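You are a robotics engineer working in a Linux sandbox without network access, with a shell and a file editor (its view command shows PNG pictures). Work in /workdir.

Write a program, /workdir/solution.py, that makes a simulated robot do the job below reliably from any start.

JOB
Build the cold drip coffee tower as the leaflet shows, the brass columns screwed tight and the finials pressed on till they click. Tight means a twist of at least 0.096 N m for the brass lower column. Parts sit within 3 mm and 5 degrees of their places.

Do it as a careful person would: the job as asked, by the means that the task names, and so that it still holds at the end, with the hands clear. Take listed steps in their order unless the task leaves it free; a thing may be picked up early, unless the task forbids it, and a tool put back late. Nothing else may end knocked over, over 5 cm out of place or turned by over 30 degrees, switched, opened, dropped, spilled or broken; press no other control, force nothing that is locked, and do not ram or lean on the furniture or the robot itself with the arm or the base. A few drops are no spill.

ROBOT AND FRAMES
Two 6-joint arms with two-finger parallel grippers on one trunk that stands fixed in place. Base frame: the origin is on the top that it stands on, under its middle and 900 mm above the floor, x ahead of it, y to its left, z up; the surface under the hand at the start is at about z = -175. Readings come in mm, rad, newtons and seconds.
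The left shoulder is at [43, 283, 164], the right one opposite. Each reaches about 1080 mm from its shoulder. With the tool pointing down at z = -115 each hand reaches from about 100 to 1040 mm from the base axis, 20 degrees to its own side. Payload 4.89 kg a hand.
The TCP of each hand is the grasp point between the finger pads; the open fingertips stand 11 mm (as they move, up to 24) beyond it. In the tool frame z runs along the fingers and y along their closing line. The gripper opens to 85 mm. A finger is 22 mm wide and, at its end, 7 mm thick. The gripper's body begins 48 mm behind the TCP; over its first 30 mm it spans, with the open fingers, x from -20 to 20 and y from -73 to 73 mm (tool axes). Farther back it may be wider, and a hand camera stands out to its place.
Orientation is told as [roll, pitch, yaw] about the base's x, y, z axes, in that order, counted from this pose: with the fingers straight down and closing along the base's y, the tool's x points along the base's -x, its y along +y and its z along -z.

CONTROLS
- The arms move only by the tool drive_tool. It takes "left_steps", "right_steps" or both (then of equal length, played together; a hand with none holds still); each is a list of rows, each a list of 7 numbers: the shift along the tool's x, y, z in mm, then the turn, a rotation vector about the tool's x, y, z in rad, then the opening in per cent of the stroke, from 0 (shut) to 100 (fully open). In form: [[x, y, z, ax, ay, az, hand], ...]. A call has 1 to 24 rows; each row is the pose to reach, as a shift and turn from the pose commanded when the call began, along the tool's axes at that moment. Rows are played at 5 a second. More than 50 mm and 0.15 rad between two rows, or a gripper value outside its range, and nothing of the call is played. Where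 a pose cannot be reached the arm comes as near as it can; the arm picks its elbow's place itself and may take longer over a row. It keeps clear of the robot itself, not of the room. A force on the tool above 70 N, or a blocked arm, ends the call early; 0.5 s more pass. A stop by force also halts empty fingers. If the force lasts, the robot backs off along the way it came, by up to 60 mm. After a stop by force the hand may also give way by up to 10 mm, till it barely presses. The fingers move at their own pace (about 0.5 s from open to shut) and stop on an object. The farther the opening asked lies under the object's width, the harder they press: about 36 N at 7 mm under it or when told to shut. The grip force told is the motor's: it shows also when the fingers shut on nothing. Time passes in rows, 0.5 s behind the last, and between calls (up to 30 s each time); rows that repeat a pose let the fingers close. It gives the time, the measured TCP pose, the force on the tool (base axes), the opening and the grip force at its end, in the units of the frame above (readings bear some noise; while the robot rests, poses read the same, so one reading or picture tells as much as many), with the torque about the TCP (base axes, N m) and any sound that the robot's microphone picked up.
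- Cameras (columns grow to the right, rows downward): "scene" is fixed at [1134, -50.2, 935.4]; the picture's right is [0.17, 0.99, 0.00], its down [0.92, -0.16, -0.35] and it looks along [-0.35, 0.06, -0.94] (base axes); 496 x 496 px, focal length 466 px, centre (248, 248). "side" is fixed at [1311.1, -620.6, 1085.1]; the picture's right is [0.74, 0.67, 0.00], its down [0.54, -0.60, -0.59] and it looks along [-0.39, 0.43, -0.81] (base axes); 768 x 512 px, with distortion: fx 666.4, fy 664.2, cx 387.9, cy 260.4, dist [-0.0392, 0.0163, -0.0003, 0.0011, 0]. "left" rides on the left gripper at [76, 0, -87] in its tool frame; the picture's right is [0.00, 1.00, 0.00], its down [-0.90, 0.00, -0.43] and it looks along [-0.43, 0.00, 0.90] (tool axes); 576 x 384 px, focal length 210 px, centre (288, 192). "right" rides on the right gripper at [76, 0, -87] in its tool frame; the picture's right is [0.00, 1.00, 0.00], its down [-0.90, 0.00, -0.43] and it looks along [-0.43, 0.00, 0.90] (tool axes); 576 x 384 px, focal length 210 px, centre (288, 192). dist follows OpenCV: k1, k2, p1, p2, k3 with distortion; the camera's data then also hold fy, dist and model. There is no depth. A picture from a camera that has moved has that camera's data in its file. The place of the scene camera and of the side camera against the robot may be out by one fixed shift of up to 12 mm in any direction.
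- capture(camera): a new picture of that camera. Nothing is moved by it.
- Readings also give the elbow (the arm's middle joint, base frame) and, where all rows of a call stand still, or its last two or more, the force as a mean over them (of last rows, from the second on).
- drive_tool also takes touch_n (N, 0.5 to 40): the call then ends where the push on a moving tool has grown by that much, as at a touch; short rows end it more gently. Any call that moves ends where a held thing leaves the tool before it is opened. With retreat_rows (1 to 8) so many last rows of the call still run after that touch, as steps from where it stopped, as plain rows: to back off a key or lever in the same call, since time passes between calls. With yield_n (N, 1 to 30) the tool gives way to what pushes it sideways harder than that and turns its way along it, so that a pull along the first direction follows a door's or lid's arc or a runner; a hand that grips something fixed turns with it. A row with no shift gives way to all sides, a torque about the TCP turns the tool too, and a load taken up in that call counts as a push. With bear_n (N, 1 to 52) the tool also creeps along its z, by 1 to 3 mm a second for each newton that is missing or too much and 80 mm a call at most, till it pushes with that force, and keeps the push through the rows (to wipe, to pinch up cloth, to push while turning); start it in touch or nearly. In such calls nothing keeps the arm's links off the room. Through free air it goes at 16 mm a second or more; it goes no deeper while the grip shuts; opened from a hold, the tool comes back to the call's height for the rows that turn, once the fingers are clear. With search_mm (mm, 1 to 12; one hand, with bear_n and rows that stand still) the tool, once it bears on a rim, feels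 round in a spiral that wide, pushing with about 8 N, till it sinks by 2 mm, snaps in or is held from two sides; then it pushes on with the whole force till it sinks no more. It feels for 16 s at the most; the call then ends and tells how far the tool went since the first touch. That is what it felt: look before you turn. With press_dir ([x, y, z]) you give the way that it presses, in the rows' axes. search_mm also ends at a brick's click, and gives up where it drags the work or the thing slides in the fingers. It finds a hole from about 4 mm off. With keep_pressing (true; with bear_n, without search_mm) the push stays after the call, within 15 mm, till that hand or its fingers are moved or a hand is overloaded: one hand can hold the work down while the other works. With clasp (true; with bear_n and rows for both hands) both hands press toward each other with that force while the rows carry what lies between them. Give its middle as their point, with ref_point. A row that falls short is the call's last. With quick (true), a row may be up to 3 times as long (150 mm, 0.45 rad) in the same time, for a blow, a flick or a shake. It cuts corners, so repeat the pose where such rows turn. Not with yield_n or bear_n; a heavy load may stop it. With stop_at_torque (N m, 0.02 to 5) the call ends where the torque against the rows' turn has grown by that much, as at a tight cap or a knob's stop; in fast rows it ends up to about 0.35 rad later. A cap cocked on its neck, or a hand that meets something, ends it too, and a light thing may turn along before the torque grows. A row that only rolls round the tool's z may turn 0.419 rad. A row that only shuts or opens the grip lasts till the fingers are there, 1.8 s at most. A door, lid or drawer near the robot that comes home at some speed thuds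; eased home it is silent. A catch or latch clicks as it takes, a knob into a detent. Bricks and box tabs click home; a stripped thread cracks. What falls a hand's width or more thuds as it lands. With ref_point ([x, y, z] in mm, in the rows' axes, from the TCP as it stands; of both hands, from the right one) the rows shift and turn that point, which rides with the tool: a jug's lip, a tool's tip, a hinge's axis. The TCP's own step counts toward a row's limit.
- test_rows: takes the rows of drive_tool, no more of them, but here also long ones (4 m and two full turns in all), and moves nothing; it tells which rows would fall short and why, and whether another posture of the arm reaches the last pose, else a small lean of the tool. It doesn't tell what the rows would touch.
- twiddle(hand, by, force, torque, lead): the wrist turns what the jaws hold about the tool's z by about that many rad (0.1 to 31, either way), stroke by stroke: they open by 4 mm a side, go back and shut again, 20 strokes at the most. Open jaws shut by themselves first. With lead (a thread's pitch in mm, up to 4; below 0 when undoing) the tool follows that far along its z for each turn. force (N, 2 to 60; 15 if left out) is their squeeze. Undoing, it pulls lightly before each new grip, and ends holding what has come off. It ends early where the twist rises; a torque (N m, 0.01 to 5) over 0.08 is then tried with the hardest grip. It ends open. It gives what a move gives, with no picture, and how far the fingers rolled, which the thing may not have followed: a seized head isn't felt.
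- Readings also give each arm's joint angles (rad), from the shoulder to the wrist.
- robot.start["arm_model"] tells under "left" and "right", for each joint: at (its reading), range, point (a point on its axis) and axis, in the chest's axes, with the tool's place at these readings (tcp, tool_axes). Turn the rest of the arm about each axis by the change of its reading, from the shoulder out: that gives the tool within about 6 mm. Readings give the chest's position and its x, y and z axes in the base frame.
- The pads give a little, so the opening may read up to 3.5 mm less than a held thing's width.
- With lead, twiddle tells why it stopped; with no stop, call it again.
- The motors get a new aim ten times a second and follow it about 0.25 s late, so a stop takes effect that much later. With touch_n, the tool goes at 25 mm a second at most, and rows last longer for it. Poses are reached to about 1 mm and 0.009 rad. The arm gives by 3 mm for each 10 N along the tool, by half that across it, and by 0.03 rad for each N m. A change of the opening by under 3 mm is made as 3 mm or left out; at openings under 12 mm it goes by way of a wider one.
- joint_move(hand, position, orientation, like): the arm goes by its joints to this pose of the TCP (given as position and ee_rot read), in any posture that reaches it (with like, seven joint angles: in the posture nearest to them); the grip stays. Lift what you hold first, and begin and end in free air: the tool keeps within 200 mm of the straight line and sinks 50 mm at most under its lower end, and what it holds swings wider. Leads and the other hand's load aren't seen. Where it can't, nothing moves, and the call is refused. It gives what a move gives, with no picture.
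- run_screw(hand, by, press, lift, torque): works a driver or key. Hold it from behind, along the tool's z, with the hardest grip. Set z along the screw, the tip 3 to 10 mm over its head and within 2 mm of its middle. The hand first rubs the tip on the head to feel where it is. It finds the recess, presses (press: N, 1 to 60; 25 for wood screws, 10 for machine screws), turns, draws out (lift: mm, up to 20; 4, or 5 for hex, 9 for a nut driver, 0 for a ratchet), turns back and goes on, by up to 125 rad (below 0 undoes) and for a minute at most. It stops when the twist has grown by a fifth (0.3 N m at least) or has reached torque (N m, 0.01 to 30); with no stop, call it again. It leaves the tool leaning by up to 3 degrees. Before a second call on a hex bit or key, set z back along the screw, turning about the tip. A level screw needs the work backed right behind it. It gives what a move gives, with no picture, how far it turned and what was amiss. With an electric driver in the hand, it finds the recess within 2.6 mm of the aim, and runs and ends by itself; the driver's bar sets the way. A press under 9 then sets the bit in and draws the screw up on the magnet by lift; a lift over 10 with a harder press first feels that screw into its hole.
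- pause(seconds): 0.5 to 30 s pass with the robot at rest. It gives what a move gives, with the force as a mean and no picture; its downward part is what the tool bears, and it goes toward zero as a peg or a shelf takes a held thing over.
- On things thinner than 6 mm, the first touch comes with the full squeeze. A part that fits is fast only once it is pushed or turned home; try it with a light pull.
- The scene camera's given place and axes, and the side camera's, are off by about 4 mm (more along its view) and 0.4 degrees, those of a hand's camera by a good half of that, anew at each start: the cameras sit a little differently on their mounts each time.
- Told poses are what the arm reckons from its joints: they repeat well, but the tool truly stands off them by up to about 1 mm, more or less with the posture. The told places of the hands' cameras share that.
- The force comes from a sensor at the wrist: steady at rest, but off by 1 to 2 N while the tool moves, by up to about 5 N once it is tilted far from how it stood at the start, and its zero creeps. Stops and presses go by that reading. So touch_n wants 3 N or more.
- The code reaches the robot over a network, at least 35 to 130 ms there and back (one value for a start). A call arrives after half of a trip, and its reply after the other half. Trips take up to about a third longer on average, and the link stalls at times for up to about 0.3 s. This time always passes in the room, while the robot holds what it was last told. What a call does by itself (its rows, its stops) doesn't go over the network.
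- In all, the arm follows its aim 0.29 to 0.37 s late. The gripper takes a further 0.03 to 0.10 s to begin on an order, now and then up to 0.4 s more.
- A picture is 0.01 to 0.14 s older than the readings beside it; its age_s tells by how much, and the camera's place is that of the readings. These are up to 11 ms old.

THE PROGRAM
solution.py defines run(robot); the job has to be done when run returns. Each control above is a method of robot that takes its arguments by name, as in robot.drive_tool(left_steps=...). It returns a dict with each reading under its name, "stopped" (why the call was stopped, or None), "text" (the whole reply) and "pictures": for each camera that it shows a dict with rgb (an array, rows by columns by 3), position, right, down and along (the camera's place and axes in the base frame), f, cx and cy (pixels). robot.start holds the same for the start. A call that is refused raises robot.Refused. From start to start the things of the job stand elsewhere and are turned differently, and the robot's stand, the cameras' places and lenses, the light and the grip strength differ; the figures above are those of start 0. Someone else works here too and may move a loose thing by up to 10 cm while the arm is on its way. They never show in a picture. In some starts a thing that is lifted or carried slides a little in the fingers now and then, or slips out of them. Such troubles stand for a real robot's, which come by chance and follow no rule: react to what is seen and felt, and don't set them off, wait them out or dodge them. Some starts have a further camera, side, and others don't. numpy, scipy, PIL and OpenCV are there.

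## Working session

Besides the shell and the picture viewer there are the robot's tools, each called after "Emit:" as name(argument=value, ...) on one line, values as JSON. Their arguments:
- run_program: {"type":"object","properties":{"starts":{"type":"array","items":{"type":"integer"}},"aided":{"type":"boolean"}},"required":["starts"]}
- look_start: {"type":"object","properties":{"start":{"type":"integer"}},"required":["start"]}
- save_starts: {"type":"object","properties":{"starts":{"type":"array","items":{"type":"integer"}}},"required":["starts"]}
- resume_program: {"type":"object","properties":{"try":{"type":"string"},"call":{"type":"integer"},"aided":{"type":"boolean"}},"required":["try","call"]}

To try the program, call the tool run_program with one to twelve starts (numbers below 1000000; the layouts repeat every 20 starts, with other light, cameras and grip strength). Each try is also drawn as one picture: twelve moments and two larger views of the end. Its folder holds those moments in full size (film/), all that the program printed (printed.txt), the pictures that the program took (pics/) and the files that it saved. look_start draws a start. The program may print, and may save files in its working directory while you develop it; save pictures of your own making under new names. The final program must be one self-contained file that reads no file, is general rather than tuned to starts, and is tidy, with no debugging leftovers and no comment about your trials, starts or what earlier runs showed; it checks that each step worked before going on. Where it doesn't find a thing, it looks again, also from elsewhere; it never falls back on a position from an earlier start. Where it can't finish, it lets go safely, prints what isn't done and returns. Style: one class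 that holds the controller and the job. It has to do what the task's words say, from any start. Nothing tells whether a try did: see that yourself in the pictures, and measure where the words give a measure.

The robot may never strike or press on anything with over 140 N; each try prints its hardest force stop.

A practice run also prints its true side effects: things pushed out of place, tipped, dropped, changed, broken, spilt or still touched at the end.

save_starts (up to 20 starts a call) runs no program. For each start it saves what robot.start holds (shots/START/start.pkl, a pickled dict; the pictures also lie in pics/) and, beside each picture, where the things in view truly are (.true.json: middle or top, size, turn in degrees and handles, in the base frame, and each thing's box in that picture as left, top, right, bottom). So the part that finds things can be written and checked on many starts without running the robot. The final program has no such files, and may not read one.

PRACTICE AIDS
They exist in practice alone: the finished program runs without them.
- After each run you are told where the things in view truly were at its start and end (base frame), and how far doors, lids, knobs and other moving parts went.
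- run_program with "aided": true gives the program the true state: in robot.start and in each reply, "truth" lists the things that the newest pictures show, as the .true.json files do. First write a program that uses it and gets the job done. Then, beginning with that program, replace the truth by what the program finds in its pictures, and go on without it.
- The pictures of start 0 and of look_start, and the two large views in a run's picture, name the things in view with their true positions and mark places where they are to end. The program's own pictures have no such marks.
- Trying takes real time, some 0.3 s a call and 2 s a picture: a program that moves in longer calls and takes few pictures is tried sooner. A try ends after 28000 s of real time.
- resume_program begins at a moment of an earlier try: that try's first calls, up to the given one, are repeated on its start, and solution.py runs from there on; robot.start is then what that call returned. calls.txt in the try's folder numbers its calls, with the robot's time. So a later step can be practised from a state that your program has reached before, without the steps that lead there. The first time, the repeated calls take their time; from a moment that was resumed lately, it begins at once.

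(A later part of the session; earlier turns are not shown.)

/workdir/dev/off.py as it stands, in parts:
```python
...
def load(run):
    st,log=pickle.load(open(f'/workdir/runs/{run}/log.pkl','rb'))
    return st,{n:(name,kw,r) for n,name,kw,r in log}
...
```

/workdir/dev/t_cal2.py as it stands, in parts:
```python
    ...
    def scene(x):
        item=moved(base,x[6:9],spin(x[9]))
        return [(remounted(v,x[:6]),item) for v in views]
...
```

```bash
cd /workdir && sed -n 330,548p dev/p3_robot.py
```

```text
        """Measures how the held part lies in the tool's frame: just after the grip its height
        is known, later on it may have slid along the pads."""
        x, y, z = view.R.T
        before = moved(self.held, view.p, view.R, np.zeros(3))
        none = np.zeros(3)
        if sliding:
            shifts = grid(np.arange(-1, 1.1, 1.0), [0.0], np.arange(-4, 14.1, 1.0))
            freedoms = [(*0.5 * x, *none), (*4 * z, *none)]
        else:
            shifts = grid(np.arange(-3, 3.1, 1.0), [0.0], [0.0])
            freedoms = [(*2 * x, *none)]
        freedoms += [(*0.3 * y, *none), (*none, *(0.03 if sliding else 0.005) * y)]
        if before.shape.period:
            freedoms += [(*none, *0.03 * z), (*none, *0.005 * x)]
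        item, share = settle(view, before, freedoms)
        far, far_share = settle(view, best_shift(view, before, shifts @ view.R.T)[0], freedoms)
        if far_share > share + 0.1:
            item, share = far, far_share
        change = apart(view, before, item)
        cover_thing(view, item)
        held = moved(item, -view.p @ view.R, view.R.T, np.zeros(3))
        print("  held", held.p.round(1), "was", self.held.p.round(1), "tilt", np.degrees(Rotation.from_matrix(held.R @ self.held.R.T).as_rotvec()).round(1), round(share, 2), "px", round(change, 2))  # DBG
        if share > 0.5 and (change > 1.0 or not sliding):
            self.held = held

    # ------------------------------------------------------------ taking a part

    def holds(self, hand):
        return self.width(hand) > HANDLING[self.held.kind].width - 4

    def grasps(self, item):
        """Tool poses (p, R) that grip the thing from above."""
        how = HANDLING[item.kind]
        top = item.p + (item.shape.height - how.depth + finger_reach(how.width)) * UP
        if not how.offset:
            return [(top, tool_down(yaw)) for yaw in np.radians(np.arange(-90, 90, 5))]
        gaps = heading(item.R) + THIRD * (np.arange(3) + 0.5)
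        return [(top + how.offset * radial(gap), tool_down(wrap(gap + np.pi / 2, np.pi))) for gap in gaps]

    def best_grasp(self, item, opening, posts, yaw=0.0):
        def merit(grasp):
            return min(clearance(*grasp, opening, posts), 10.0) - 2 * abs(yaw_of(grasp[1]) - yaw)

        return max(self.grasps(item), key=merit)

    def pick(self, hand, kind):
        """Takes a part and lifts it a little. Returns whether the hand holds it."""
        how = HANDLING[kind]
        opening = how.width + 15
        item = self.find(hand, kind)
        self.loose = without(self.loose, item)
        posts = posts_of(self.loose + self.tower) + self.rim
        p, R = self.best_grasp(item, opening, posts)
        near = [top for x, y, r, top in posts if np.hypot(x - p[0], y - p[1]) < r + 75]
        hover = max(near + [top_of(item) + 12]) + 15 + finger_reach(opening)
        self.travel(hand, at_height(p, hover), R, self.skyline() + 45, opening=opening, hold=1)
        item = track(self.look(hand), item, others=self.loose)
        print("pick", kind, item.p.round(1), round(float(item.trust), 2), "yaw", round(yaw_of(R), 2), "clear", round(clearance(p, R, opening, posts), 1))  # DBG
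        if item.trust < TRUSTED:
            return False
        p, R = self.best_grasp(item, opening, posts, yaw_of(R))
        if (self.drive(hand, [(at_height(p, hover), R), (p + (how.depth + 6) * UP, R)], pace=30)
                or self.drive(hand, [(p, R)], pace=5, touch_n=5)):
            self.rise(hand, hover)
            return False
        self.grip(hand, 0)
        print("  width", self.width(hand))  # DBG
        if abs(self.width(hand) - how.width) < 4:
            view = self.look(hand)
            self.origin = view.p, view.R
            self.held = moved(item, -view.p @ view.R, view.R.T, np.zeros(3))
            self.held.p[1] = np.round(self.held.p[1] / how.offset) * how.offset if how.offset else 0.0
            self.measure_held(view, sliding=False)
            if not self.rise(hand, p[2] + 20, pace=10) and self.holds(hand):
                return True
        self.held = None
        self.grip(hand, opening)
        self.rise(hand, max(hover, self.aim[hand][0][2]))
        return False

    # ------------------------------------------------------------ putting it in place

    def seat(self, step):
        """The part of a step as it is to stand."""
        kind, carriers, height, stud = step
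        under = [self.tower[k] for k in carriers]
        p = np.mean([item.p for item in under], axis=0) + height * UP
        if len(under) == 3:
            bearings = np.array([np.arctan2(*(item.p - p)[1::-1]) for item in under])
            return thing(kind, p, spin(np.angle(np.exp(3j * bearings).sum()) / 3))
        return thing(kind, p if stud is None else p + under[0].R @ column_places()[stud])

    def placing_pose(self, seat, yaw):
        """The tool pose, near this yaw, that brings the held part to its seat."""
        R = tool_down(yaw)
        if seat.shape.period:
            R = spin(wrap(heading(seat.R) - heading(R @ self.held.R), seat.shape.period)) @ R
        return seat.p - R @ self.held.p, R

    def carry(self, hand, step):
        """Brings the held part to hover over its seat. Returns whether it is still held."""
        how, seat = HANDLING[step[0]], self.seat(step)
        posts = posts_of([item for k, item in enumerate(self.tower) if k not in step[1]])

        def merit(pose):
            return min(clearance(*pose, how.width + how.release, posts), 12.0) - 2 * abs(yaw_of(pose[1]))

        p, R = max((self.placing_pose(seat, yaw) for yaw in np.radians(np.arange(-60, 61, 5))), key=merit)
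        hang = p[2] - seat.p[2]
        hover = max(max(map(top_of, self.tower)) + 15, seat.p[2] + how.entry + 40) + hang
        stop = self.travel(hand, at_height(p, hover), R, self.skyline() + 20 + hang, pace=35, hold=1)
        print("place", step[0], stop, self.width(hand), "yaw", round(yaw_of(R), 2), "clear", round(clearance(p, R, how.width + how.release, posts), 1))  # DBG
        return self.holds(hand)

    def lower(self, hand, step, nudge):
        """Lowers the hovering part onto its seat. Returns how high over it the part stays."""
        how, (here, R) = HANDLING[step[0]], self.aim[hand]
        p, R = self.placing_pose(self.seat(step), yaw_of(R))
        p = p + R[:, :2] @ nudge
        stop = self.drive(hand, [(at_height(p, here[2]), R), (p + (how.entry + 6) * UP, R)], pace=30)
        if not stop and how.entry > 25:
            stop = self.drive(hand, [(p + 14 * UP, R)], pace=4, touch_n=4)
        if not stop:
            stop = self.drive(hand, [(p - 8 * UP, R)], pace=2, touch_n=4)
        gap = self.pose(hand)[0][2] - p[2]
        print("  touch", bool(stop), (self.pose(hand)[0] - p).round(1), self.state[hand + "_wrist_force"])  # DBG
        if self.holds(hand) and step[0] not in ("brass column", "finial") and 2 < gap < how.entry - 2:
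            self.sounds = ""
            self.press(hand, 10, p[2] + 0.5)
            gap = self.pose(hand)[0][2] - p[2]
        if gap < 7:
            self.drive(hand, [(p + (gap + 0.2) * UP, R)])
        return gap

    def screw(self, hand, gap):
        """Screws the held column down and tight. Returns whether it is both."""
        floor = self.pose(hand)[0][2] - gap
        for _ in range(4):
            stop = self.act(self.robot.twiddle, hand=hand, by=25, force=20, torque=TWIST, lead=THREAD_PITCH)
            self.aim[hand], self.opening[hand] = self.pose(hand), self.width(hand)
            print("  twiddle", self.state["fingers rolled"], stop, round(self.pose(hand)[0][2] - floor, 1))  # DBG
            if stop:
                return "torque asked" in stop and self.pose(hand)[0][2] < floor + 2
        return False

    def fasten(self, hand, kind, gap):
        """Makes fast a part that touches down this high over its seat. Returns whether it sits."""
        if kind == "brass column":
            return gap < 7 and self.screw(hand, gap)
        return gap < SEATED

    def snap_on(self, hand, finial):
        """Presses on a finial with the shut fingertips. Returns whether it clicked."""
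        p, R = finial.p + (finial.shape.height + finger_reach(0)) * UP, self.aim[hand][1]
        self.drive(hand, [(p + 10 * UP, R)])
        self.grip(hand, 0)
        self.sounds = ""
        self.drive(hand, [(p - 3 * UP, R)], pace=2.5, touch_n=4)
        print("  top", (self.pose(hand)[0] - p).round(1))  # DBG
        self.press(hand, 55, p[2] - 4)
        print("  top", (self.pose(hand)[0] - p).round(1))  # DBG
        return "click" in self.sounds

    def place(self, hand, step):
        """Sets the held part in its place and lets go of it. Returns whether it sits there."""
        kind, carriers = step[:2]
        for nudge in NUDGES:
            if not self.carry(hand, step):
                return False
            view = self.look(hand)
            self.measure_held(view, sliding=True)
            self.follow_tower(view)
            for k in carriers:
                self.follow_part(view, k)
            hover = view.p[2]
            gap = self.lower(hand, step, nudge)
            if self.holds(hand) and self.fasten(hand, kind, gap):
                break
            self.rise(hand, hover, pace=15)
        else:
            raise RuntimeError(f"the {kind} does not go into its place")
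        how, seat = HANDLING[kind], self.seat(step)
        self.grip(hand, how.width + how.release)
        print("  open", self.width(hand))  # DBG
        self.held = None
        clear = max(map(top_of, self.tower + [seat])) + 8 + finger_reach(how.width)
        self.rise(hand, clear, pace=10)
        if kind == "finial" and not self.snap_on(hand, seat):
            print("NO CLICK")  # DBG
        self.rise(hand, clear + 25, opening=STROKE, hold=1)
        view = self.look(hand)
        self.tower.append(seat)
        self.follow_tower(view)
        self.follow_part(view, len(self.tower) - 1)
        return True

    def fit(self, step):
        """Does one step of the leaflet, beginning anew where the part is missed or lost."""
        hand = HANDLING[step[0]].hand
        self.park(OTHER[hand])
        for _ in range(6):
            if self.pick(hand, step[0]) and self.place(hand, step):
                return
            self.held = None
            self.forget(hand)
        raise RuntimeError(f"the {step[0]} could not be brought to its place")

    def build(self):
        for hand in ("right", "left") if not self.tower else ():
            self.park(OTHER[hand])
            self.calibrate(hand)
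        for step in LEAFLET[len(self.tower) - 1:]:
            self.fit(step)
        for hand in SIDE:
            self.park(hand)


def run(robot):
    TowerBuilder(robot).build()
```

```bash
cd /workdir && for f in dev/mk.sh dev/devfoot.py dev/mock.py dev/off.py dev/t_cal2.py dev/t_tray2.py dev/t_cent.py; do echo "=== $f"; cat $f; done; ls runs; ls runs/010_start0 | head; ls /tmp/*.pkl; nproc
```

```text
=== dev/mk.sh
#!/bin/bash
# mk.sh [final | dev | resume RUN CALL]   (env STOP=n stops after step n)
cd /workdir/dev
cat p1_shapes.py p2_vision.py p3_robot.py > ../solution.py
case "$1" in
 final) sed -i '/# DBG$/d' ../solution.py;;
 dev) printf "\n_N0 = 0\n_RESUME = None\n_STOP = ${STOP:-0}\n" >> ../solution.py; cat devfoot.py >> ../solution.py;;
 resume) printf "\n_N0 = $3\n_RESUME = '/workdir/runs/$2/state$3.pkl'\n_STOP = ${STOP:-0}\n" >> ../solution.py; cat devfoot.py >> ../solution.py;;
esac
python3 -c "import ast;ast.parse(open('../solution.py').read())"
=== dev/devfoot.py


# ================================================================ development harness
import pickle as _pk, time as _tm, traceback as _tb, sys as _sys
class _Proxy:
    def __init__(s, r):
        s._r = r; s.start = r.start; s.Refused = r.Refused; s.n = _N0; s.log = []; s.truth = {}
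    def __getattr__(s, name):
        f = getattr(s._r, name)
        def call(**kw):
            r = f(**kw); s.n += 1
            s.log.append((s.n, name, kw, r))
            extra = [l for l in r['text'].split('\n') if not l.startswith(('left', 'right', 'chest', 't:', 'fingers rolled', 'strokes')) and name != 'capture' and 'changed by as much' not in l]
            if extra: print('      #%d' % s.n, name, [e[:130] for e in extra])
            if name == 'capture': print('      pic #%d' % s.n)
            return r
        return call
def run(robot):
    px = _Proxy(robot); b = TowerBuilder(px); t0 = _tm.time(); c0 = _tm.process_time()
    if _RESUME:
        vars(b).update(_pk.load(open(_RESUME, 'rb')))
        for t in b.loose + b.tower: t.shape = SHAPES[t.kind]
    old = b.fit
    def fit(*a, **k):
        st = {k: v for k, v in vars(b).items() if k not in ('robot', 'fit', 'state')}
        _pk.dump(st, open('state%d.pkl' % px.n, 'wb'))
        print('--- step', len(b.tower), 'call', px.n, 't', b.state['t'], 'real %.0f cpu %.0f' % (_tm.time() - t0, _tm.process_time() - c0))
        if _STOP and len(b.tower) > _STOP: raise SystemError('dev stop')
        return old(*a, **k)
    b.fit = fit
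    try:
        b.build()
    except Exception:
        _tb.print_exc(file=_sys.stdout)
    print('--- end call', px.n, 'real %.0f' % (_tm.time() - t0), _tm.ctime(t0), _tm.ctime())
    _pk.dump((robot.start, px.log), open('log.pkl', 'wb'))
=== dev/mock.py
"""crash test: a fake robot that follows rows and shows the nearest logged picture"""
import sys,os,pickle,numpy as np
run_=sys.argv[1]
os.makedirs('/tmp/mock',exist_ok=True); os.chdir('/tmp/mock')
exec(open('/workdir/solution.py').read())
st,log=pickle.load(open(f'/workdir/runs/{run_}/log.pkl','rb'))
class Fake:
    class Refused(Exception): pass
    def __init__(s):
        s.start=st; s.S={k:v for k,v in st.items() if k not in('pictures','truth','arm_model')}; s.last=0
        s.P={h:(np.array(st[h+'_position']),TOOL_DOWN.copy()) for h in SIDE}
    def rep(s,**e):
        for h in SIDE:
            s.S[h+'_position']=s.P[h][0].tolist(); s.S[h+'_ee_rot']=Rotation.from_matrix(s.P[h][1]@TOOL_DOWN).as_euler('xyz').tolist()
        return {**s.S,'stopped':None,'text':'t:',**e}
    def drive_tool(s,**kw):
        for h in SIDE:
            if h+'_steps' in kw:
                r=np.array(kw[h+'_steps'][-1]); p,R=s.P[h]; s.P[h]=(p+R@r[:3],R@turn(r[3:6]))
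                w=r[6]*.85
                if w==0: w=s.S[h+'_gripper_width']-(15 if s.shut!=h else 0); s.shut=h
                else: s.shut=None
                s.S[h+'_gripper_width']=w
        return s.rep(heard='click')
    shut=None
    def twiddle(s,**kw): return s.rep(**{'stopped':'torque asked','fingers rolled':18})
    def pause(s,**kw): return s.rep()
    def capture(s,camera):
        eye=s.P[camera][0]+s.P[camera][1]@LENS
        c=[(np.linalg.norm(np.array(r['pictures'][camera]['position'])-eye)+30*np.linalg.norm(np.array(r['pictures'][camera]['right'])-s.P[camera][1][:,1])+0.5*abs(n-s.last),n,r) for n,name,kw,r in log if name=='capture' and kw['camera']==camera]
        _,s.last,r=min(c,key=lambda t:t[0])
        v=make_view(r['pictures'][camera]); R=v.told_axes.T@LENS_AXES; s.P[camera]=(v.told_eye-R@LENS,R)
        return r
SEATED=99
TowerBuilder.fasten0=TowerBuilder.fasten
TowerBuilder.fasten=lambda b,*a:[b.fasten0(*a),True][1]
TRUSTED=0.0
run(Fake())
=== dev/off.py
"""offline helpers"""
import pickle, numpy as np, cv2, sys
sys.path.insert(0,'/workdir')
src=''.join(open('/workdir/dev/'+f).read() for f in ('p1_shapes.py','p2_vision.py','p3_robot.py'))
exec(src)
from view import mont
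def load(run):
    st,log=pickle.load(open(f'/workdir/runs/{run}/log.pkl','rb'))
    return st,{n:(name,kw,r) for n,name,kw,r in log}
def getview(L,n,mount):
    hand=L[n][1]['camera']; pic=L[n][2]['pictures'][hand]
    v=make_view(pic,mount); v.R=v.told_axes.T@LENS_AXES; v.p=v.told_eye-v.R@LENS; v.rgb=pic['rgb']
    m=n
    while hand+'_gripper_width' not in L[m][2]: m-=1
    for low,high in finger_boxes(L[m][2][hand+'_gripper_width']): cover(v,grid(*zip(low,high))@v.R.T+v.p)
    return v
def overlay(v,items,others=(),s=5,half=(75,60),centre=None,cols=((0,255,0),(255,0,255),(0,255,255),(255,0,0))):
    im=cv2.resize(v.rgb[...,::-1].copy(),None,fx=s,fy=s,interpolation=cv2.INTER_CUBIC)
    for k,it in enumerate(items):
        P,T=outline(it,v.eye,[o for o in others if o is not it]); uv=project(v,P); fr=pixels(v.free,uv)>0
        for (a,b),f in zip(uv,fr):
            if f: cv2.circle(im,(int((a+.5)*s),int((b+.5)*s)),1,cols[k%len(cols)],-1)
    c=project(v,items[0].p+items[0].R@(items[0].shape.height/2*UP)) if centre is None else centre
    x0=int(np.clip(c[0]-half[0],0,576-2*half[0]))*s; y0=int(np.clip(c[1]-half[1],0,384-2*half[1]))*s
    return im[y0:y0+2*half[1]*s,x0:x0+2*half[0]*s]
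=== dev/t_cal2.py
exec(open('/workdir/dev/off.py').read())
import time
from scipy.optimize import least_squares
sets=pickle.load(open('/tmp/calsets.pkl','rb'))
def sight(view,base):
    ray=(base.p-view.eye)/np.linalg.norm(base.p-view.eye)
    fits=[]
    for depth in (-9,-3,3,9):
        it=best_shift(view,moved(base,depth*ray),level_shifts(10,1.0),np.arange(-2,3)*0.04)[0]
        fits.append(settle(view,it,level_freedoms(it)+[(*4*ray,0,0,0)]))
    return max(fits,key=lambda f:f[1])
for name,hand,views,base,tr in sets:
    base.shape=SHAPES['base']
    t0=time.time()
    own=[sight(v,base) for v in views]
    spread=np.array([2.5,2.5,4]+[0.004]*3+[8,8,1.0,0.05])
    def scene(x):
        item=moved(base,x[6:9],spin(x[9]))
        return [(remounted(v,x[:6]),item) for v in views]
    marks=ring(60,20,6)
    def res(x):
        return np.concatenate([(project(v,marks@it.R.T+it.p)-project(v0,marks@o.R.T+o.p)).ravel()*2 for (v,it),v0,(o,s) in zip(scene(x*spread),views,own)]+[x])
    x0=least_squares(res,np.zeros(10),loss='soft_l1').x*spread
    x,share=solve(lambda x:scene(x0+x),spread,reaches=(3,2,1.5,1.5))
    x=x+x0
    print(name,hand,[round(float(s),2) for o,s in own],round(share,2),x[:3].round(1),(x[3:6]*1000).round(1),(scene(x)[0][1].p-tr[0]['centre']+[0,0,16]).round(1) if tr else '',round(time.time()-t0,1))
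=== dev/t_tray2.py
exec(open('/workdir/dev/off.py').read())
S=pickle.load(open('/tmp/surveys.pkl','rb'))
def tray(a,b,z=13.4,c=18):
    curves=[line((s*a,-b+c,z),(s*a,b-c,z)) for s in (-1,1)]+[line((-a+c,s*b,z),(a-c,s*b,z)) for s in (-1,1)]
    return Record(pieces=[],curves=curves,period=np.pi,height=z)
ims=[]
for name,hand,n,v,tz in S:
    lo,hi=((62,0.12,0.3),(140,0.55,1)) if hand=='right' else ((150,0.03,0.25),(260,0.3,0.9))
    m=cv2.inRange(v.hsv,lo,hi)*v.free
    blobs,_=cv2.findContours(m,cv2.RETR_EXTERNAL,cv2.CHAIN_APPROX_NONE)
    uv=max(blobs,key=cv2.contourArea)[:,0]
    rays=np.column_stack([(uv-v.centre)/v.f,np.ones(len(uv))])@v.axes
    P=v.eye+rays*(tz+13.4-v.eye[2])/rays[:,2:]
    c=cv2.minAreaRect(P[:,:2].astype(np.float32))[0]
    it=Record(shape=tray(152,133),p=np.array([*c,tz]),R=np.eye(3))
    it,sc=best_shift(v,it,level_shifts(30,1.5),np.arange(-0.35,0.35,0.012))
    # per side: profile of edge score against size
    out=[]
    for k,cv in enumerate(it.shape.curves):
        Pp=cv[0]@it.R.T+it.p; T=cv[1]@it.R.T
        d=(it.R[:,0] if k<2 else it.R[:,1])*(-1 if k%2==0 else 1)
        sh=np.arange(-8,8.1,1)[:,None]*d
        e=edge_scores(v,Pp,T,sh)
        out.append(''.join(str(int(max(0,min(9,x*10)))) for x in e))
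    print(name,hand,it.p[:2].round(1),round(heading(it.R),3),round(sc,2),out)
    if len(ims)<4: ims.append(cv2.resize(overlay(v,[it],s=4,half=(150,125),centre=project(v,it.p)-[0,20]),None,fx=.8,fy=.8))
cv2.imwrite('/workdir/v/a.png',np.hstack(ims[:2]))
=== dev/t_cent.py
import pickle,sys,re,numpy as np,glob
for run in sys.argv[1:]:
    st,log=pickle.load(open(f'/workdir/runs/{run}/log.pkl','rb'))
    last={}
    for n,name,kw,r in log:
        for t in r.get('truth',[]) or []:
            if 'base' in t['name']: base=t
            last.setdefault(t['name'],[]).append((n,t))
    b=np.array(base['centre'][:2])
    out=[]
    for nm in ('small coffee carafe','carafe funnel','amber grounds cup','white filter disc','steel drip spreader','blue water chamber','red drip valve','walnut chamber lid'):
        t=last[nm][-1][1]; out.append('%s %s'%(nm.split()[-1][:4],(np.array(t['centre'][:2])-b).astype(int)))
    print(run,b,' '.join(out))
    f=glob.glob(f'/workdir/runs/{run}/debug.txt') or [f'/workdir/runs/{run}/printed.txt']
    steps=open(f[0]).read().split('--- step ')[1:]
    o=[]
    for s in steps:
        l=[x for x in s.split('\n') if x.startswith('  part')]
        if l:
            m=re.match(r'  part (\D+) \[(.*?)\] \[(.*?)\] (\S+) (\S+)',l[-1])
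            o.append('%s[%s]%s'%(m[1][:4],','.join(m[3].split()),m[5]))
    print('   ',' '.join(o))
002_start0
003_start0
004_start0
005_start0
006_start0
007_start0
008_start0
009_start1
009_start2
010_start10
010_start11
010_start12
010_start13
010_start14
010_start3
010_start4
010_start5
010_start6
010_start7
010_start8
010_start9
/tmp/calsets.pkl
/tmp/surveys.pkl
2ls: cannot access 'runs/010_start0': No such file or directory
```

View /workdir/start0/pics/000_scene.png

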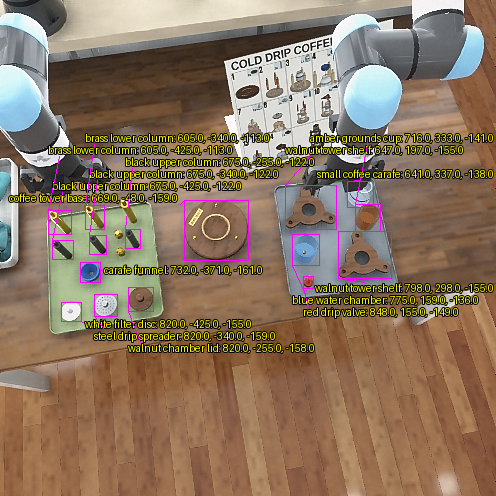

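```bash
cd /workdir && ls runs/010_start9 runs/010_start9/film | head -60; head -120 runs/010_start9/printed.txt | cut -c1-200
```

```text
runs/010_start9:
calls.txt
film
film.png
log.pkl
pics
printed.txt
solution.py
state102.pkl
state119.pkl
state136.pkl
state152.pkl
state170.pkl
state186.pkl
state202.pkl
state218.pkl
state22.pkl
state234.pkl
state260.pkl
state292.pkl
state323.pkl
state356.pkl
state373.pkl
state390.pkl
state43.pkl
state61.pkl
state79.pkl

runs/010_start9/film:
00_0s.png
01_20s.png
02_39s.png
03_57s.png
04_153s.png
05_253s.png
06_380s.png
07_447s.png
08_522s.png
09_614s.png
10_718s.png
11_831s.png
      pic #3
      pic #5
      pic #7
      pic #9
      pic #11
right calibrated [-1.0349e+00 -1.5684e+00  1.4110e+00  4.5000e-03  9.0000e-04 -2.7000e-03
 -7.2610e-01 -4.3010e-01  1.7100e-02 -2.6000e-03] 0.88125
      pic #14
      pic #16
      pic #18
      pic #20
      pic #22
left calibrated [ 2.7830e-01  1.9107e+00  1.4554e+00 -5.0000e-04 -8.0000e-04 -8.0000e-04
  5.9370e-01  2.1072e+00  3.5500e-01 -7.0000e-04] 0.8153310104529616
--- step 1 call 22 t 35.5 real 71 cpu 2
      pic #25
survey right [('brass column', [603.8, -475.6], 0.92), ('black column', [673.8, -390.8], 0.9), ('brass column', [603.8, -390.7], 0.88), ('black column', [674.0, -305.7], 0.89), ('black column', [673.7
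      pic #27
pick brass column [ 603.8 -305.5 -171. ] 0.8 yaw 0.0 clear 24.0
  width 18.0
      pic #31
  held [ 0.4 -0.  85. ] was [ 0.5  0.  85. ] tilt [-0.  0.  0.] 0.79 px 0.25
place brass column None 18.0 yaw 0.0 clear inf
      pic #34
  held [ 0.6 -0.1 84.6] was [ 0.4 -0.  85. ] tilt [-0. -0.  0.] 0.82 px 0.21
  tower [-0.3 -0.6  0. ] 0.0 0.9
  part base [ 707.3  -86.8 -175. ] [0. 0.] -0.126 0.9
  touch True [0.4 0.4 2.4] [1.8, -0.1, 0.1]
  twiddle 18.151 None -1.5
      #39 twiddle ['stopped: the twist at the wrist rose to the torque asked for']
  twiddle 0.489 the twist at the wrist rose to the torque asked for -1.9
  open 27.6
      pic #43
  tower [-0.2  0.3  0. ] -0.005 0.88
  part brass column [ 766.9  -94.4 -155. ] [ 0.3 -0. ] -0.005 0.85
--- step 2 call 43 t 149.0 real 263 cpu 4
      pic #45
pick brass column [ 603.9 -390.3 -171. ] 0.86 yaw 0.0 clear 23.9
  width 18.0
      pic #49
  held [-0.1  0.2 85.2] was [-0.4  0.  85.2] tilt [-0.   0.1  0. ] 0.92 px 0.43
place brass column None 18.0 yaw 0.0 clear 60.6
      pic #52
  held [ 0.1  0.2 84.9] was [-0.1  0.2 85.2] tilt [-0. -0.  0.] 0.89 px 0.11
  tower [ 0.4 -0.2  0. ] 0.007 0.9
  part base [ 707.5  -86.7 -175. ] [ 0. -0.] -0.124 0.89
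  touch True [0.5 0.5 2.6] [-0.2, 1.0, 1.3]
  twiddle 17.977 None -0.6
      #57 twiddle ['stopped: the twist at the wrist rose to the torque asked for']
  twiddle 0.663 the twist at the wrist rose to the torque asked for -0.7
  open 27.6
      pic #61
  tower [-0.6  0.3  0. ] -0.003 0.84
  part brass column [ 684.1  -31.5 -155. ] [ 0.3 -0.5] -0.003 0.77
--- step 3 call 61 t 257.4 real 416 cpu 5
      pic #63
pick brass column [ 603.9 -475.2 -171. ] 0.85 yaw 0.0 clear 46.3
  width 18.0
      pic #67
  held [-0.3  0.2 84.9] was [-0.6  0.  84.9] tilt [-0.   0.1  0. ] 0.88 px 0.37
place brass column None 18.0 yaw 0.0 clear 40.1
      pic #70
  held [-0.2  0.2 84.7] was [-0.3  0.2 84.9] tilt [ 0. -0.  0.] 0.9 px 0.06
  tower [0.1 0.1 0. ] 0.004 0.92
  part base [ 707.1  -86.4 -175. ] [ 0.1 -0.2] -0.123 0.92
  touch True [0.7 0.2 2.7] [-0.8, -0.1, 0.7]
  twiddle 18.151 None -1.2
      #75 twiddle ['stopped: the twist at the wrist rose to the torque asked for']
  twiddle 0.489 the twist at the wrist rose to the torque asked for -1.6
  open 27.6
      pic #79
  tower [-0.4 -0.2  0. ] 0.003 0.91
  part brass column [ 670.8 -134.7 -155. ] [ 0.1 -0.1] 0.003 0.88
--- step 4 call 79 t 365.1 real 571 cpu 5
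      pic #82
survey left [('shelf', [677.5, 138.3], 0.93), ('shelf', [811.6, 260.8], 0.88), ('chamber', [794.8, 118.0], 0.81), ('carafe', [635.2, 274.9], 0.79), ('cup', [710.2, 281.0], 0.72), ('valve', [868.2, 125
      pic #84
pick carafe [ 635.6  274.7 -171. ] 0.67 yaw 0.0 clear 40.4
  width 42.3
      pic #88
  held [ 0.6  0.3 77.1] was [ 0.7  0.  77.1] tilt [-0.  -0.4 -0. ] 0.62 px 0.79
place carafe None 42.3 yaw -0.09 clear 7.0
      pic #91
  held [ 1.   0.4 75.1] was [ 0.6  0.3 77.1] tilt [-0.  -0.6 -0. ] 0.92 px 1.12
  tower [0.8 0.7 0. ] 0.001 0.77
  part base [ 707.5  -86.  -175. ] [-0.1 -0.1] -0.122 0.74
  touch True [0.4 0.9 2.4] [0.0, -0.1, 0.8]
     press [0. 0. 0.] [0. 0. 0.] [ 0.     0.003 -0.085] [0.0, -0.1, 0.8] 
     press [ 0.1  0.  -0.1] [ 0.   0.  -2.5] [ 0.     0.003 -0.085] [-0.9, 0.8, 4.7] 
     press [ 0.4  0.2 -0.2] [-0.1  0.  -5. ] [ 0.     0.003 -0.085] [-2.6, 2.5, 10.3] 
     press [ 0.4  0.3 -0.3] [-0.5 -0.2 -7.5] [ 0.     0.002 -0.084] [-2.0, 3.3, 14.1] 
  open 52.5
      pic #102
  tower [-0.1 -0.6  0. ] -0.003 0.8
  part carafe [ 707.   -86.9 -155. ] [-0.4 -0.4] -0.003 0.81
--- step 5 call 102 t 398.6 real 627 cpu 8
      pic #105
pick funnel [ 743.9 -451.4 -171. ] 0.94 yaw -0.26 clear 11.9
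  width 46.5
      pic #109
  held [ 0.5 -0.  33.1] was [ 0.3  0.  33.1] tilt [0.  0.2 0. ] 0.94 px 0.27
place funnel None 46.5 yaw -0.09 clear 9.3
      pic #112
  held [ 0.8 -0.  32.7] was [ 0.5 -0.  33.1] tilt [0.  0.3 0. ] 0.92 px 0.11
  tower [-0.1 -0.2  0. ] -0.0 0.88
  part carafe [ 706.2  -87.4 -155. ] [-0.6 -0.2] -0.003 0.89
  touch True [ 1.1  0.5 -0.1] [-0.3, 0.6, 1.1]
  open 55.2
      pic #119
  tower [-0.   0.1  0. ] -0.003 0.92
  part funnel [706.2 -87.4 -98. ] [-0.  -0.1] -0.003 0.95
--- step 6 call 119 t 423.6 real 666 cpu 9
      pic #122
pick shelf [ 677.4  137.9 -159. ] 0.92 yaw -0.43 clear 65.5
  width 24.0
      pic #126
  held [-0.1 27.7 23.3] was [ 0.3 28.  23.3] tilt [-0.   0.1  0.1] 0.92 px 0.91
place shelf None 24.0 yaw 0.4 clear 72.8
      pic #129
  held [-0.2 27.7 23.5] was [-0.1 27.7 23.3] tilt [-0.   0.  -0.1] 0.68 px 0.17
```

```bash
cd /workdir && python3 - <<'E'
import pickle
st,log=pickle.load(open('runs/010_start9/log.pkl','rb'))
print([k for k in st])
for t in st['truth']: print(t)
for n,name,kw,r in log:
    if name=='twiddle':
        print(n,kw,r['text']); break
for n,name,kw,r in log:
    if 'heard' in r:
        print(n,name,r['text']); break
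E
```

```text
['stopped', 'text', 't', 'left_position', 'left_ee_rot', 'left_wrist_force', 'left_ft_torque', 'left_gripper_width', 'left_gripper_force', 'left_joint angles', 'left_elbow', 'right_position', 'right_ee_rot', 'right_wrist_force', 'right_ft_torque', 'right_gripper_width', 'right_gripper_force', 'right_joint angles', 'right_elbow', 'chest position', 'chest axes', 'truth', 'pictures', 'arm_model']
{'name': 'coffee tower base', 'centre': [708.0, -86.0, -159.0], 'size': [164.0, 164.0, 32.0], 'yaw': -97.0, 'tilt': 0, 'foot_top_z': [-175.0, -143.0]}
{'name': 'small coffee carafe', 'centre': [636.0, 275.0, -138.0], 'size': [59.0, 59.0, 65.0], 'yaw': 95.0, 'tilt': 0, 'foot_top_z': [-171.0, -106.0]}
{'name': 'carafe funnel', 'centre': [745.0, -451.0, -161.0], 'size': [45.0, 45.0, 20.0], 'yaw': 100.0, 'tilt': 0, 'foot_top_z': [-171.0, -151.0]}
{'name': 'black upper column', 'centre': [675.0, -475.0, -122.0], 'size': [18.0, 18.0, 97.0], 'yaw': 90.0, 'tilt': 0, 'foot_top_z': [-171.0, -74.0]}
{'name': 'black upper column', 'centre': [675.0, -390.0, -122.0], 'size': [18.0, 18.0, 97.0], 'yaw': 90.0, 'tilt': 0, 'foot_top_z': [-171.0, -74.0]}
{'name': 'black upper column', 'centre': [675.0, -305.0, -122.0], 'size': [18.0, 18.0, 97.0], 'yaw': 90.0, 'tilt': 0, 'foot_top_z': [-171.0, -74.0]}
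{'name': 'walnut tower shelf', 'centre': [663.0, 137.0, -155.0], 'size': [130.0, 117.0, 8.0], 'yaw': 95.0, 'tilt': 0, 'foot_top_z': [-159.0, -151.0]}
{'name': 'walnut tower shelf', 'centre': [798.0, 259.0, -155.0], 'size': [130.0, 117.0, 8.0], 'yaw': 95.0, 'tilt': 0, 'foot_top_z': [-159.0, -151.0]}
{'name': 'amber grounds cup', 'centre': [710.0, 282.0, -141.0], 'size': [54.0, 54.0, 59.0], 'yaw': 95.0, 'tilt': 0, 'foot_top_z': [-171.0, -112.0]}
{'name': 'white filter disc', 'centre': [820.0, -475.0, -155.0], 'size': [46.0, 46.0, 32.0], 'yaw': 90.0, 'tilt': 0, 'foot_top_z': [-171.0, -139.0]}
{'name': 'steel drip spreader', 'centre': [820.0, -390.0, -159.0], 'size': [54.0, 54.0, 23.0], 'yaw': 90.0, 'tilt': 0, 'foot_top_z': [-171.0, -148.0]}
{'name': 'blue water chamber', 'centre': [795.0, 119.0, -136.0], 'size': [59.0, 59.0, 70.0], 'yaw': 95.0, 'tilt': 0, 'foot_top_z': [-171.0, -101.0]}
{'name': 'red drip valve', 'centre': [868.0, 125.0, -149.0], 'size': [22.0, 22.0, 43.0], 'yaw': 95.0, 'tilt': 0, 'foot_top_z': [-171.0, -128.0]}
{'name': 'walnut chamber lid', 'centre': [820.0, -305.0, -158.0], 'size': [59.0, 59.0, 26.0], 'yaw': 90.0, 'tilt': 0, 'foot_top_z': [-171.0, -145.0]}
{'name': 'brass lower column', 'centre': [605.0, -475.0, -113.0], 'size': [18.0, 18.0, 116.0], 'yaw': 90.0, 'tilt': 0, 'foot_top_z': [-171.0, -55.0]}
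{'name': 'brass lower column', 'centre': [605.0, -390.0, -113.0], 'size': [18.0, 18.0, 116.0], 'yaw': 90.0, 'tilt': 0, 'foot_top_z': [-171.0, -55.0]}
38 {'hand': 'right', 'by': 25, 'force': 20, 'torque': 0.15, 'lead': 1.1} t: 123.7
left_position: [660.1, 430.1, 121.0]
left_ee_rot: [0.003, -0.004, -0.002]
left_wrist_force: [-0.3, -0.4, 0.1]
left_mean force: [-0.27, -0.26, -0.03]
left_ft_torque: [0.06, -0.05, 0.01]
left_gripper_width: 85.2
left_gripper_force: 0.1
left_joint angles: [-0.241, 0.353, 0.0, 1.754, 2.112, 1.573, -0.243]
left_elbow: [205.0, 448.2, 563.3]
right_position: [767.7, -93.9, -71.1]
right_ee_rot: [0.0, 0.002, -2.44]
right_wrist_force: [-0.1, 0.8, -0.2]
right_mean force: [-0.07, 0.51, -0.09]
right_ft_torque: [-0.11, -0.01, 0.0]
right_gripper_width: 27.6
right_gripper_force: 0.1
right_joint angles: [0.258, 0.974, 0.0, 1.232, 2.208, 1.571, 2.698]
right_elbow: [398.0, -323.0, 403.0]
chest position: [0.1, 0.2, 164.1]
chest axes: [[1.0, 0.0, 0.0], [0.0, 1.0, 0.0], [0.0, 0.0, 1.0]]
fingers rolled: 18.151
strokes: 7
284 drive_tool t: 660.5
left_position: [660.7, 430.3, 121.6]
left_ee_rot: [0.005, 0.002, -0.004]
left_wrist_force: [0.7, -0.5, -0.4]
left_ft_torque: [0.07, 0.12, 0.02]
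left_gripper_width: 85.2
left_gripper_force: 0.0
left_joint angles: [-0.239, 0.358, 0.0, 1.745, 2.101, 1.576, -0.243]
left_elbow: [206.0, 449.1, 561.9]
right_position: [766.8, -95.1, 78.9]
right_ee_rot: [0.003, -0.002, -0.002]
right_wrist_force: [-0.5, -0.3, 26.6]
right_ft_torque: [-0.05, 0.01, 0.02]
right_gripper_width: 0.0
right_gripper_force: 22.9
right_joint angles: [0.257, 0.787, 0.0, 1.159, 1.948, 1.567, 0.258]
right_elbow: [349.0, -337.1, 464.0]
right joints allow a turn about the tool's z of: [2.793, -3.316]
chest position: [-0.0, 0.2, 164.1]
chest axes: [[1.0, 0.0, 0.0007], [0.0, 1.0, -0.0001], [-0.0007, 0.0001, 1.0]]
heard: snap
```

```bash
cd /workdir && python3 - <<'E'
import re,glob,json,collections,numpy as np,pickle
T=collections.defaultdict(list)
for f in glob.glob('runs/010_*/printed.txt'):
    kind=None
    for l in open(f):
        m=re.match(r'pick (\D+) \[',l)
        if m: kind=m[1]
        m=re.match(r'  held \[(.*?)\] was \[(.*?)\] tilt \[(.*?)\] (\S+) px (\S+)',l)
        if m: T[kind].append([*map(float,m[3].split()),float(m[4]),float(m[5])])
for k,v in T.items():
    v=np.array(v); print(k,len(v),'tilt max',np.abs(v[:,:3]).max(0),'share min/med',v[:,3].min(),np.median(v[:,3]))
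for s in range(20):
    try:
        st=pickle.load(open(f'shots/{s}/start.pkl','rb'))
        t=json.load(open(glob.glob(f'shots/{s}/pics/*scene.true.json')[0]))
        t=t if isinstance(t,list) else t['things']
        b=[x for x in t if 'base' in x['name']][0]
        print(s,st['left_position'],b['centre'],b.get('foot_top_z'),[x['name'] for x in t if not any(w in x['name'] for w in ('column','shelf','base','carafe','cup','disc','spreader','chamber','valve'))])
    except Exception as e: print(s,e)
E
```

```text
brass column 60 tilt max [0.  0.5 0. ] share min/med 0.68 0.89
carafe 20 tilt max [0.  0.8 0. ] share min/med 0.57 0.895
funnel 20 tilt max [0.  0.4 0. ] share min/med 0.89 0.94
shelf 41 tilt max [0.8 1.2 0.5] share min/med 0.68 0.87
cup 20 tilt max [0.  0.7 0. ] share min/med 0.79 0.95
filter 20 tilt max [0.  1.2 0. ] share min/med 0.68 0.82
spreader 20 tilt max [0.  0.4 0. ] share min/med 0.74 0.815
black column 60 tilt max [0.  0.3 0. ] share min/med 0.72 0.89
finial 61 tilt max [0.  1.2 0. ] share min/med 0.75 0.91
chamber 20 tilt max [0.  0.4 0. ] share min/med 0.78 0.95
valve 20 tilt max [0.  0.9 0. ] share min/med 0.63 0.81
lid 20 tilt max [0.  0.3 0. ] share min/med 0.74 0.85
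0 [743.9, 201.4, 120.5] [669.0, -48.0, -159.0] [-175.0, -143.0] []
1 [543.9, 238.3, 162.1] [684.0, -48.0, -159.0] [-175.0, -143.0] []
2 [638.1, 109.2, 150.0] [715.0, -118.0, -159.0] [-175.0, -143.0] []
3 [712.3, 306.0, 160.6] [659.0, -76.0, -159.0] [-175.0, -143.0] []
4 [570.1, 258.8, 119.9] [730.0, -69.0, -159.0] [-175.0, -143.0] []
5 [598.6, 258.7, 120.2] [779.0, -84.0, -159.0] [-175.0, -143.0] []
6 [735.5, 331.7, 119.8] [757.0, -57.0, -159.0] [-175.0, -143.0] []
7 [634.8, 295.3, 119.8] [748.0, -54.0, -159.0] [-175.0, -143.0] []
8 [602.5, 160.7, 120.0] [672.0, -100.0, -159.0] [-175.0, -143.0] []
9 [698.2, 244.8, 119.8] [708.0, -86.0, -159.0] [-175.0, -143.0] []
10 [682.3, 189.2, 120.1] [713.0, -51.0, -159.0] [-175.0, -143.0] []
11 [625.9, 204.0, 138.8] [775.0, -89.0, -159.0] [-175.0, -143.0] []
12 [647.8, 171.2, 120.0] [713.0, -73.0, -159.0] [-175.0, -143.0] []
13 [596.1, 252.8, 124.0] [768.0, -15.0, -159.0] [-175.0, -143.0] []
14 [646.7, 365.3, 119.9] [665.0, 1.0, -159.0] [-175.0, -143.0] []
15 [714.2, 261.2, 176.4] [700.0, -113.0, -159.0] [-175.0, -143.0] []
16 [596.8, 189.2, 120.0] [669.0, -132.0, -159.0] [-175.0, -143.0] []
17 [597.0, 277.1, 120.2] [770.0, -23.0, -159.0] [-175.0, -143.0] []
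18 [628.7, 211.8, 155.8] [758.0, -55.0, -159.0] [-175.0, -143.0] []
19 [574.4, 243.5, 144.7] [769.0, -95.0, -159.0] [-175.0, -143.0] []
```

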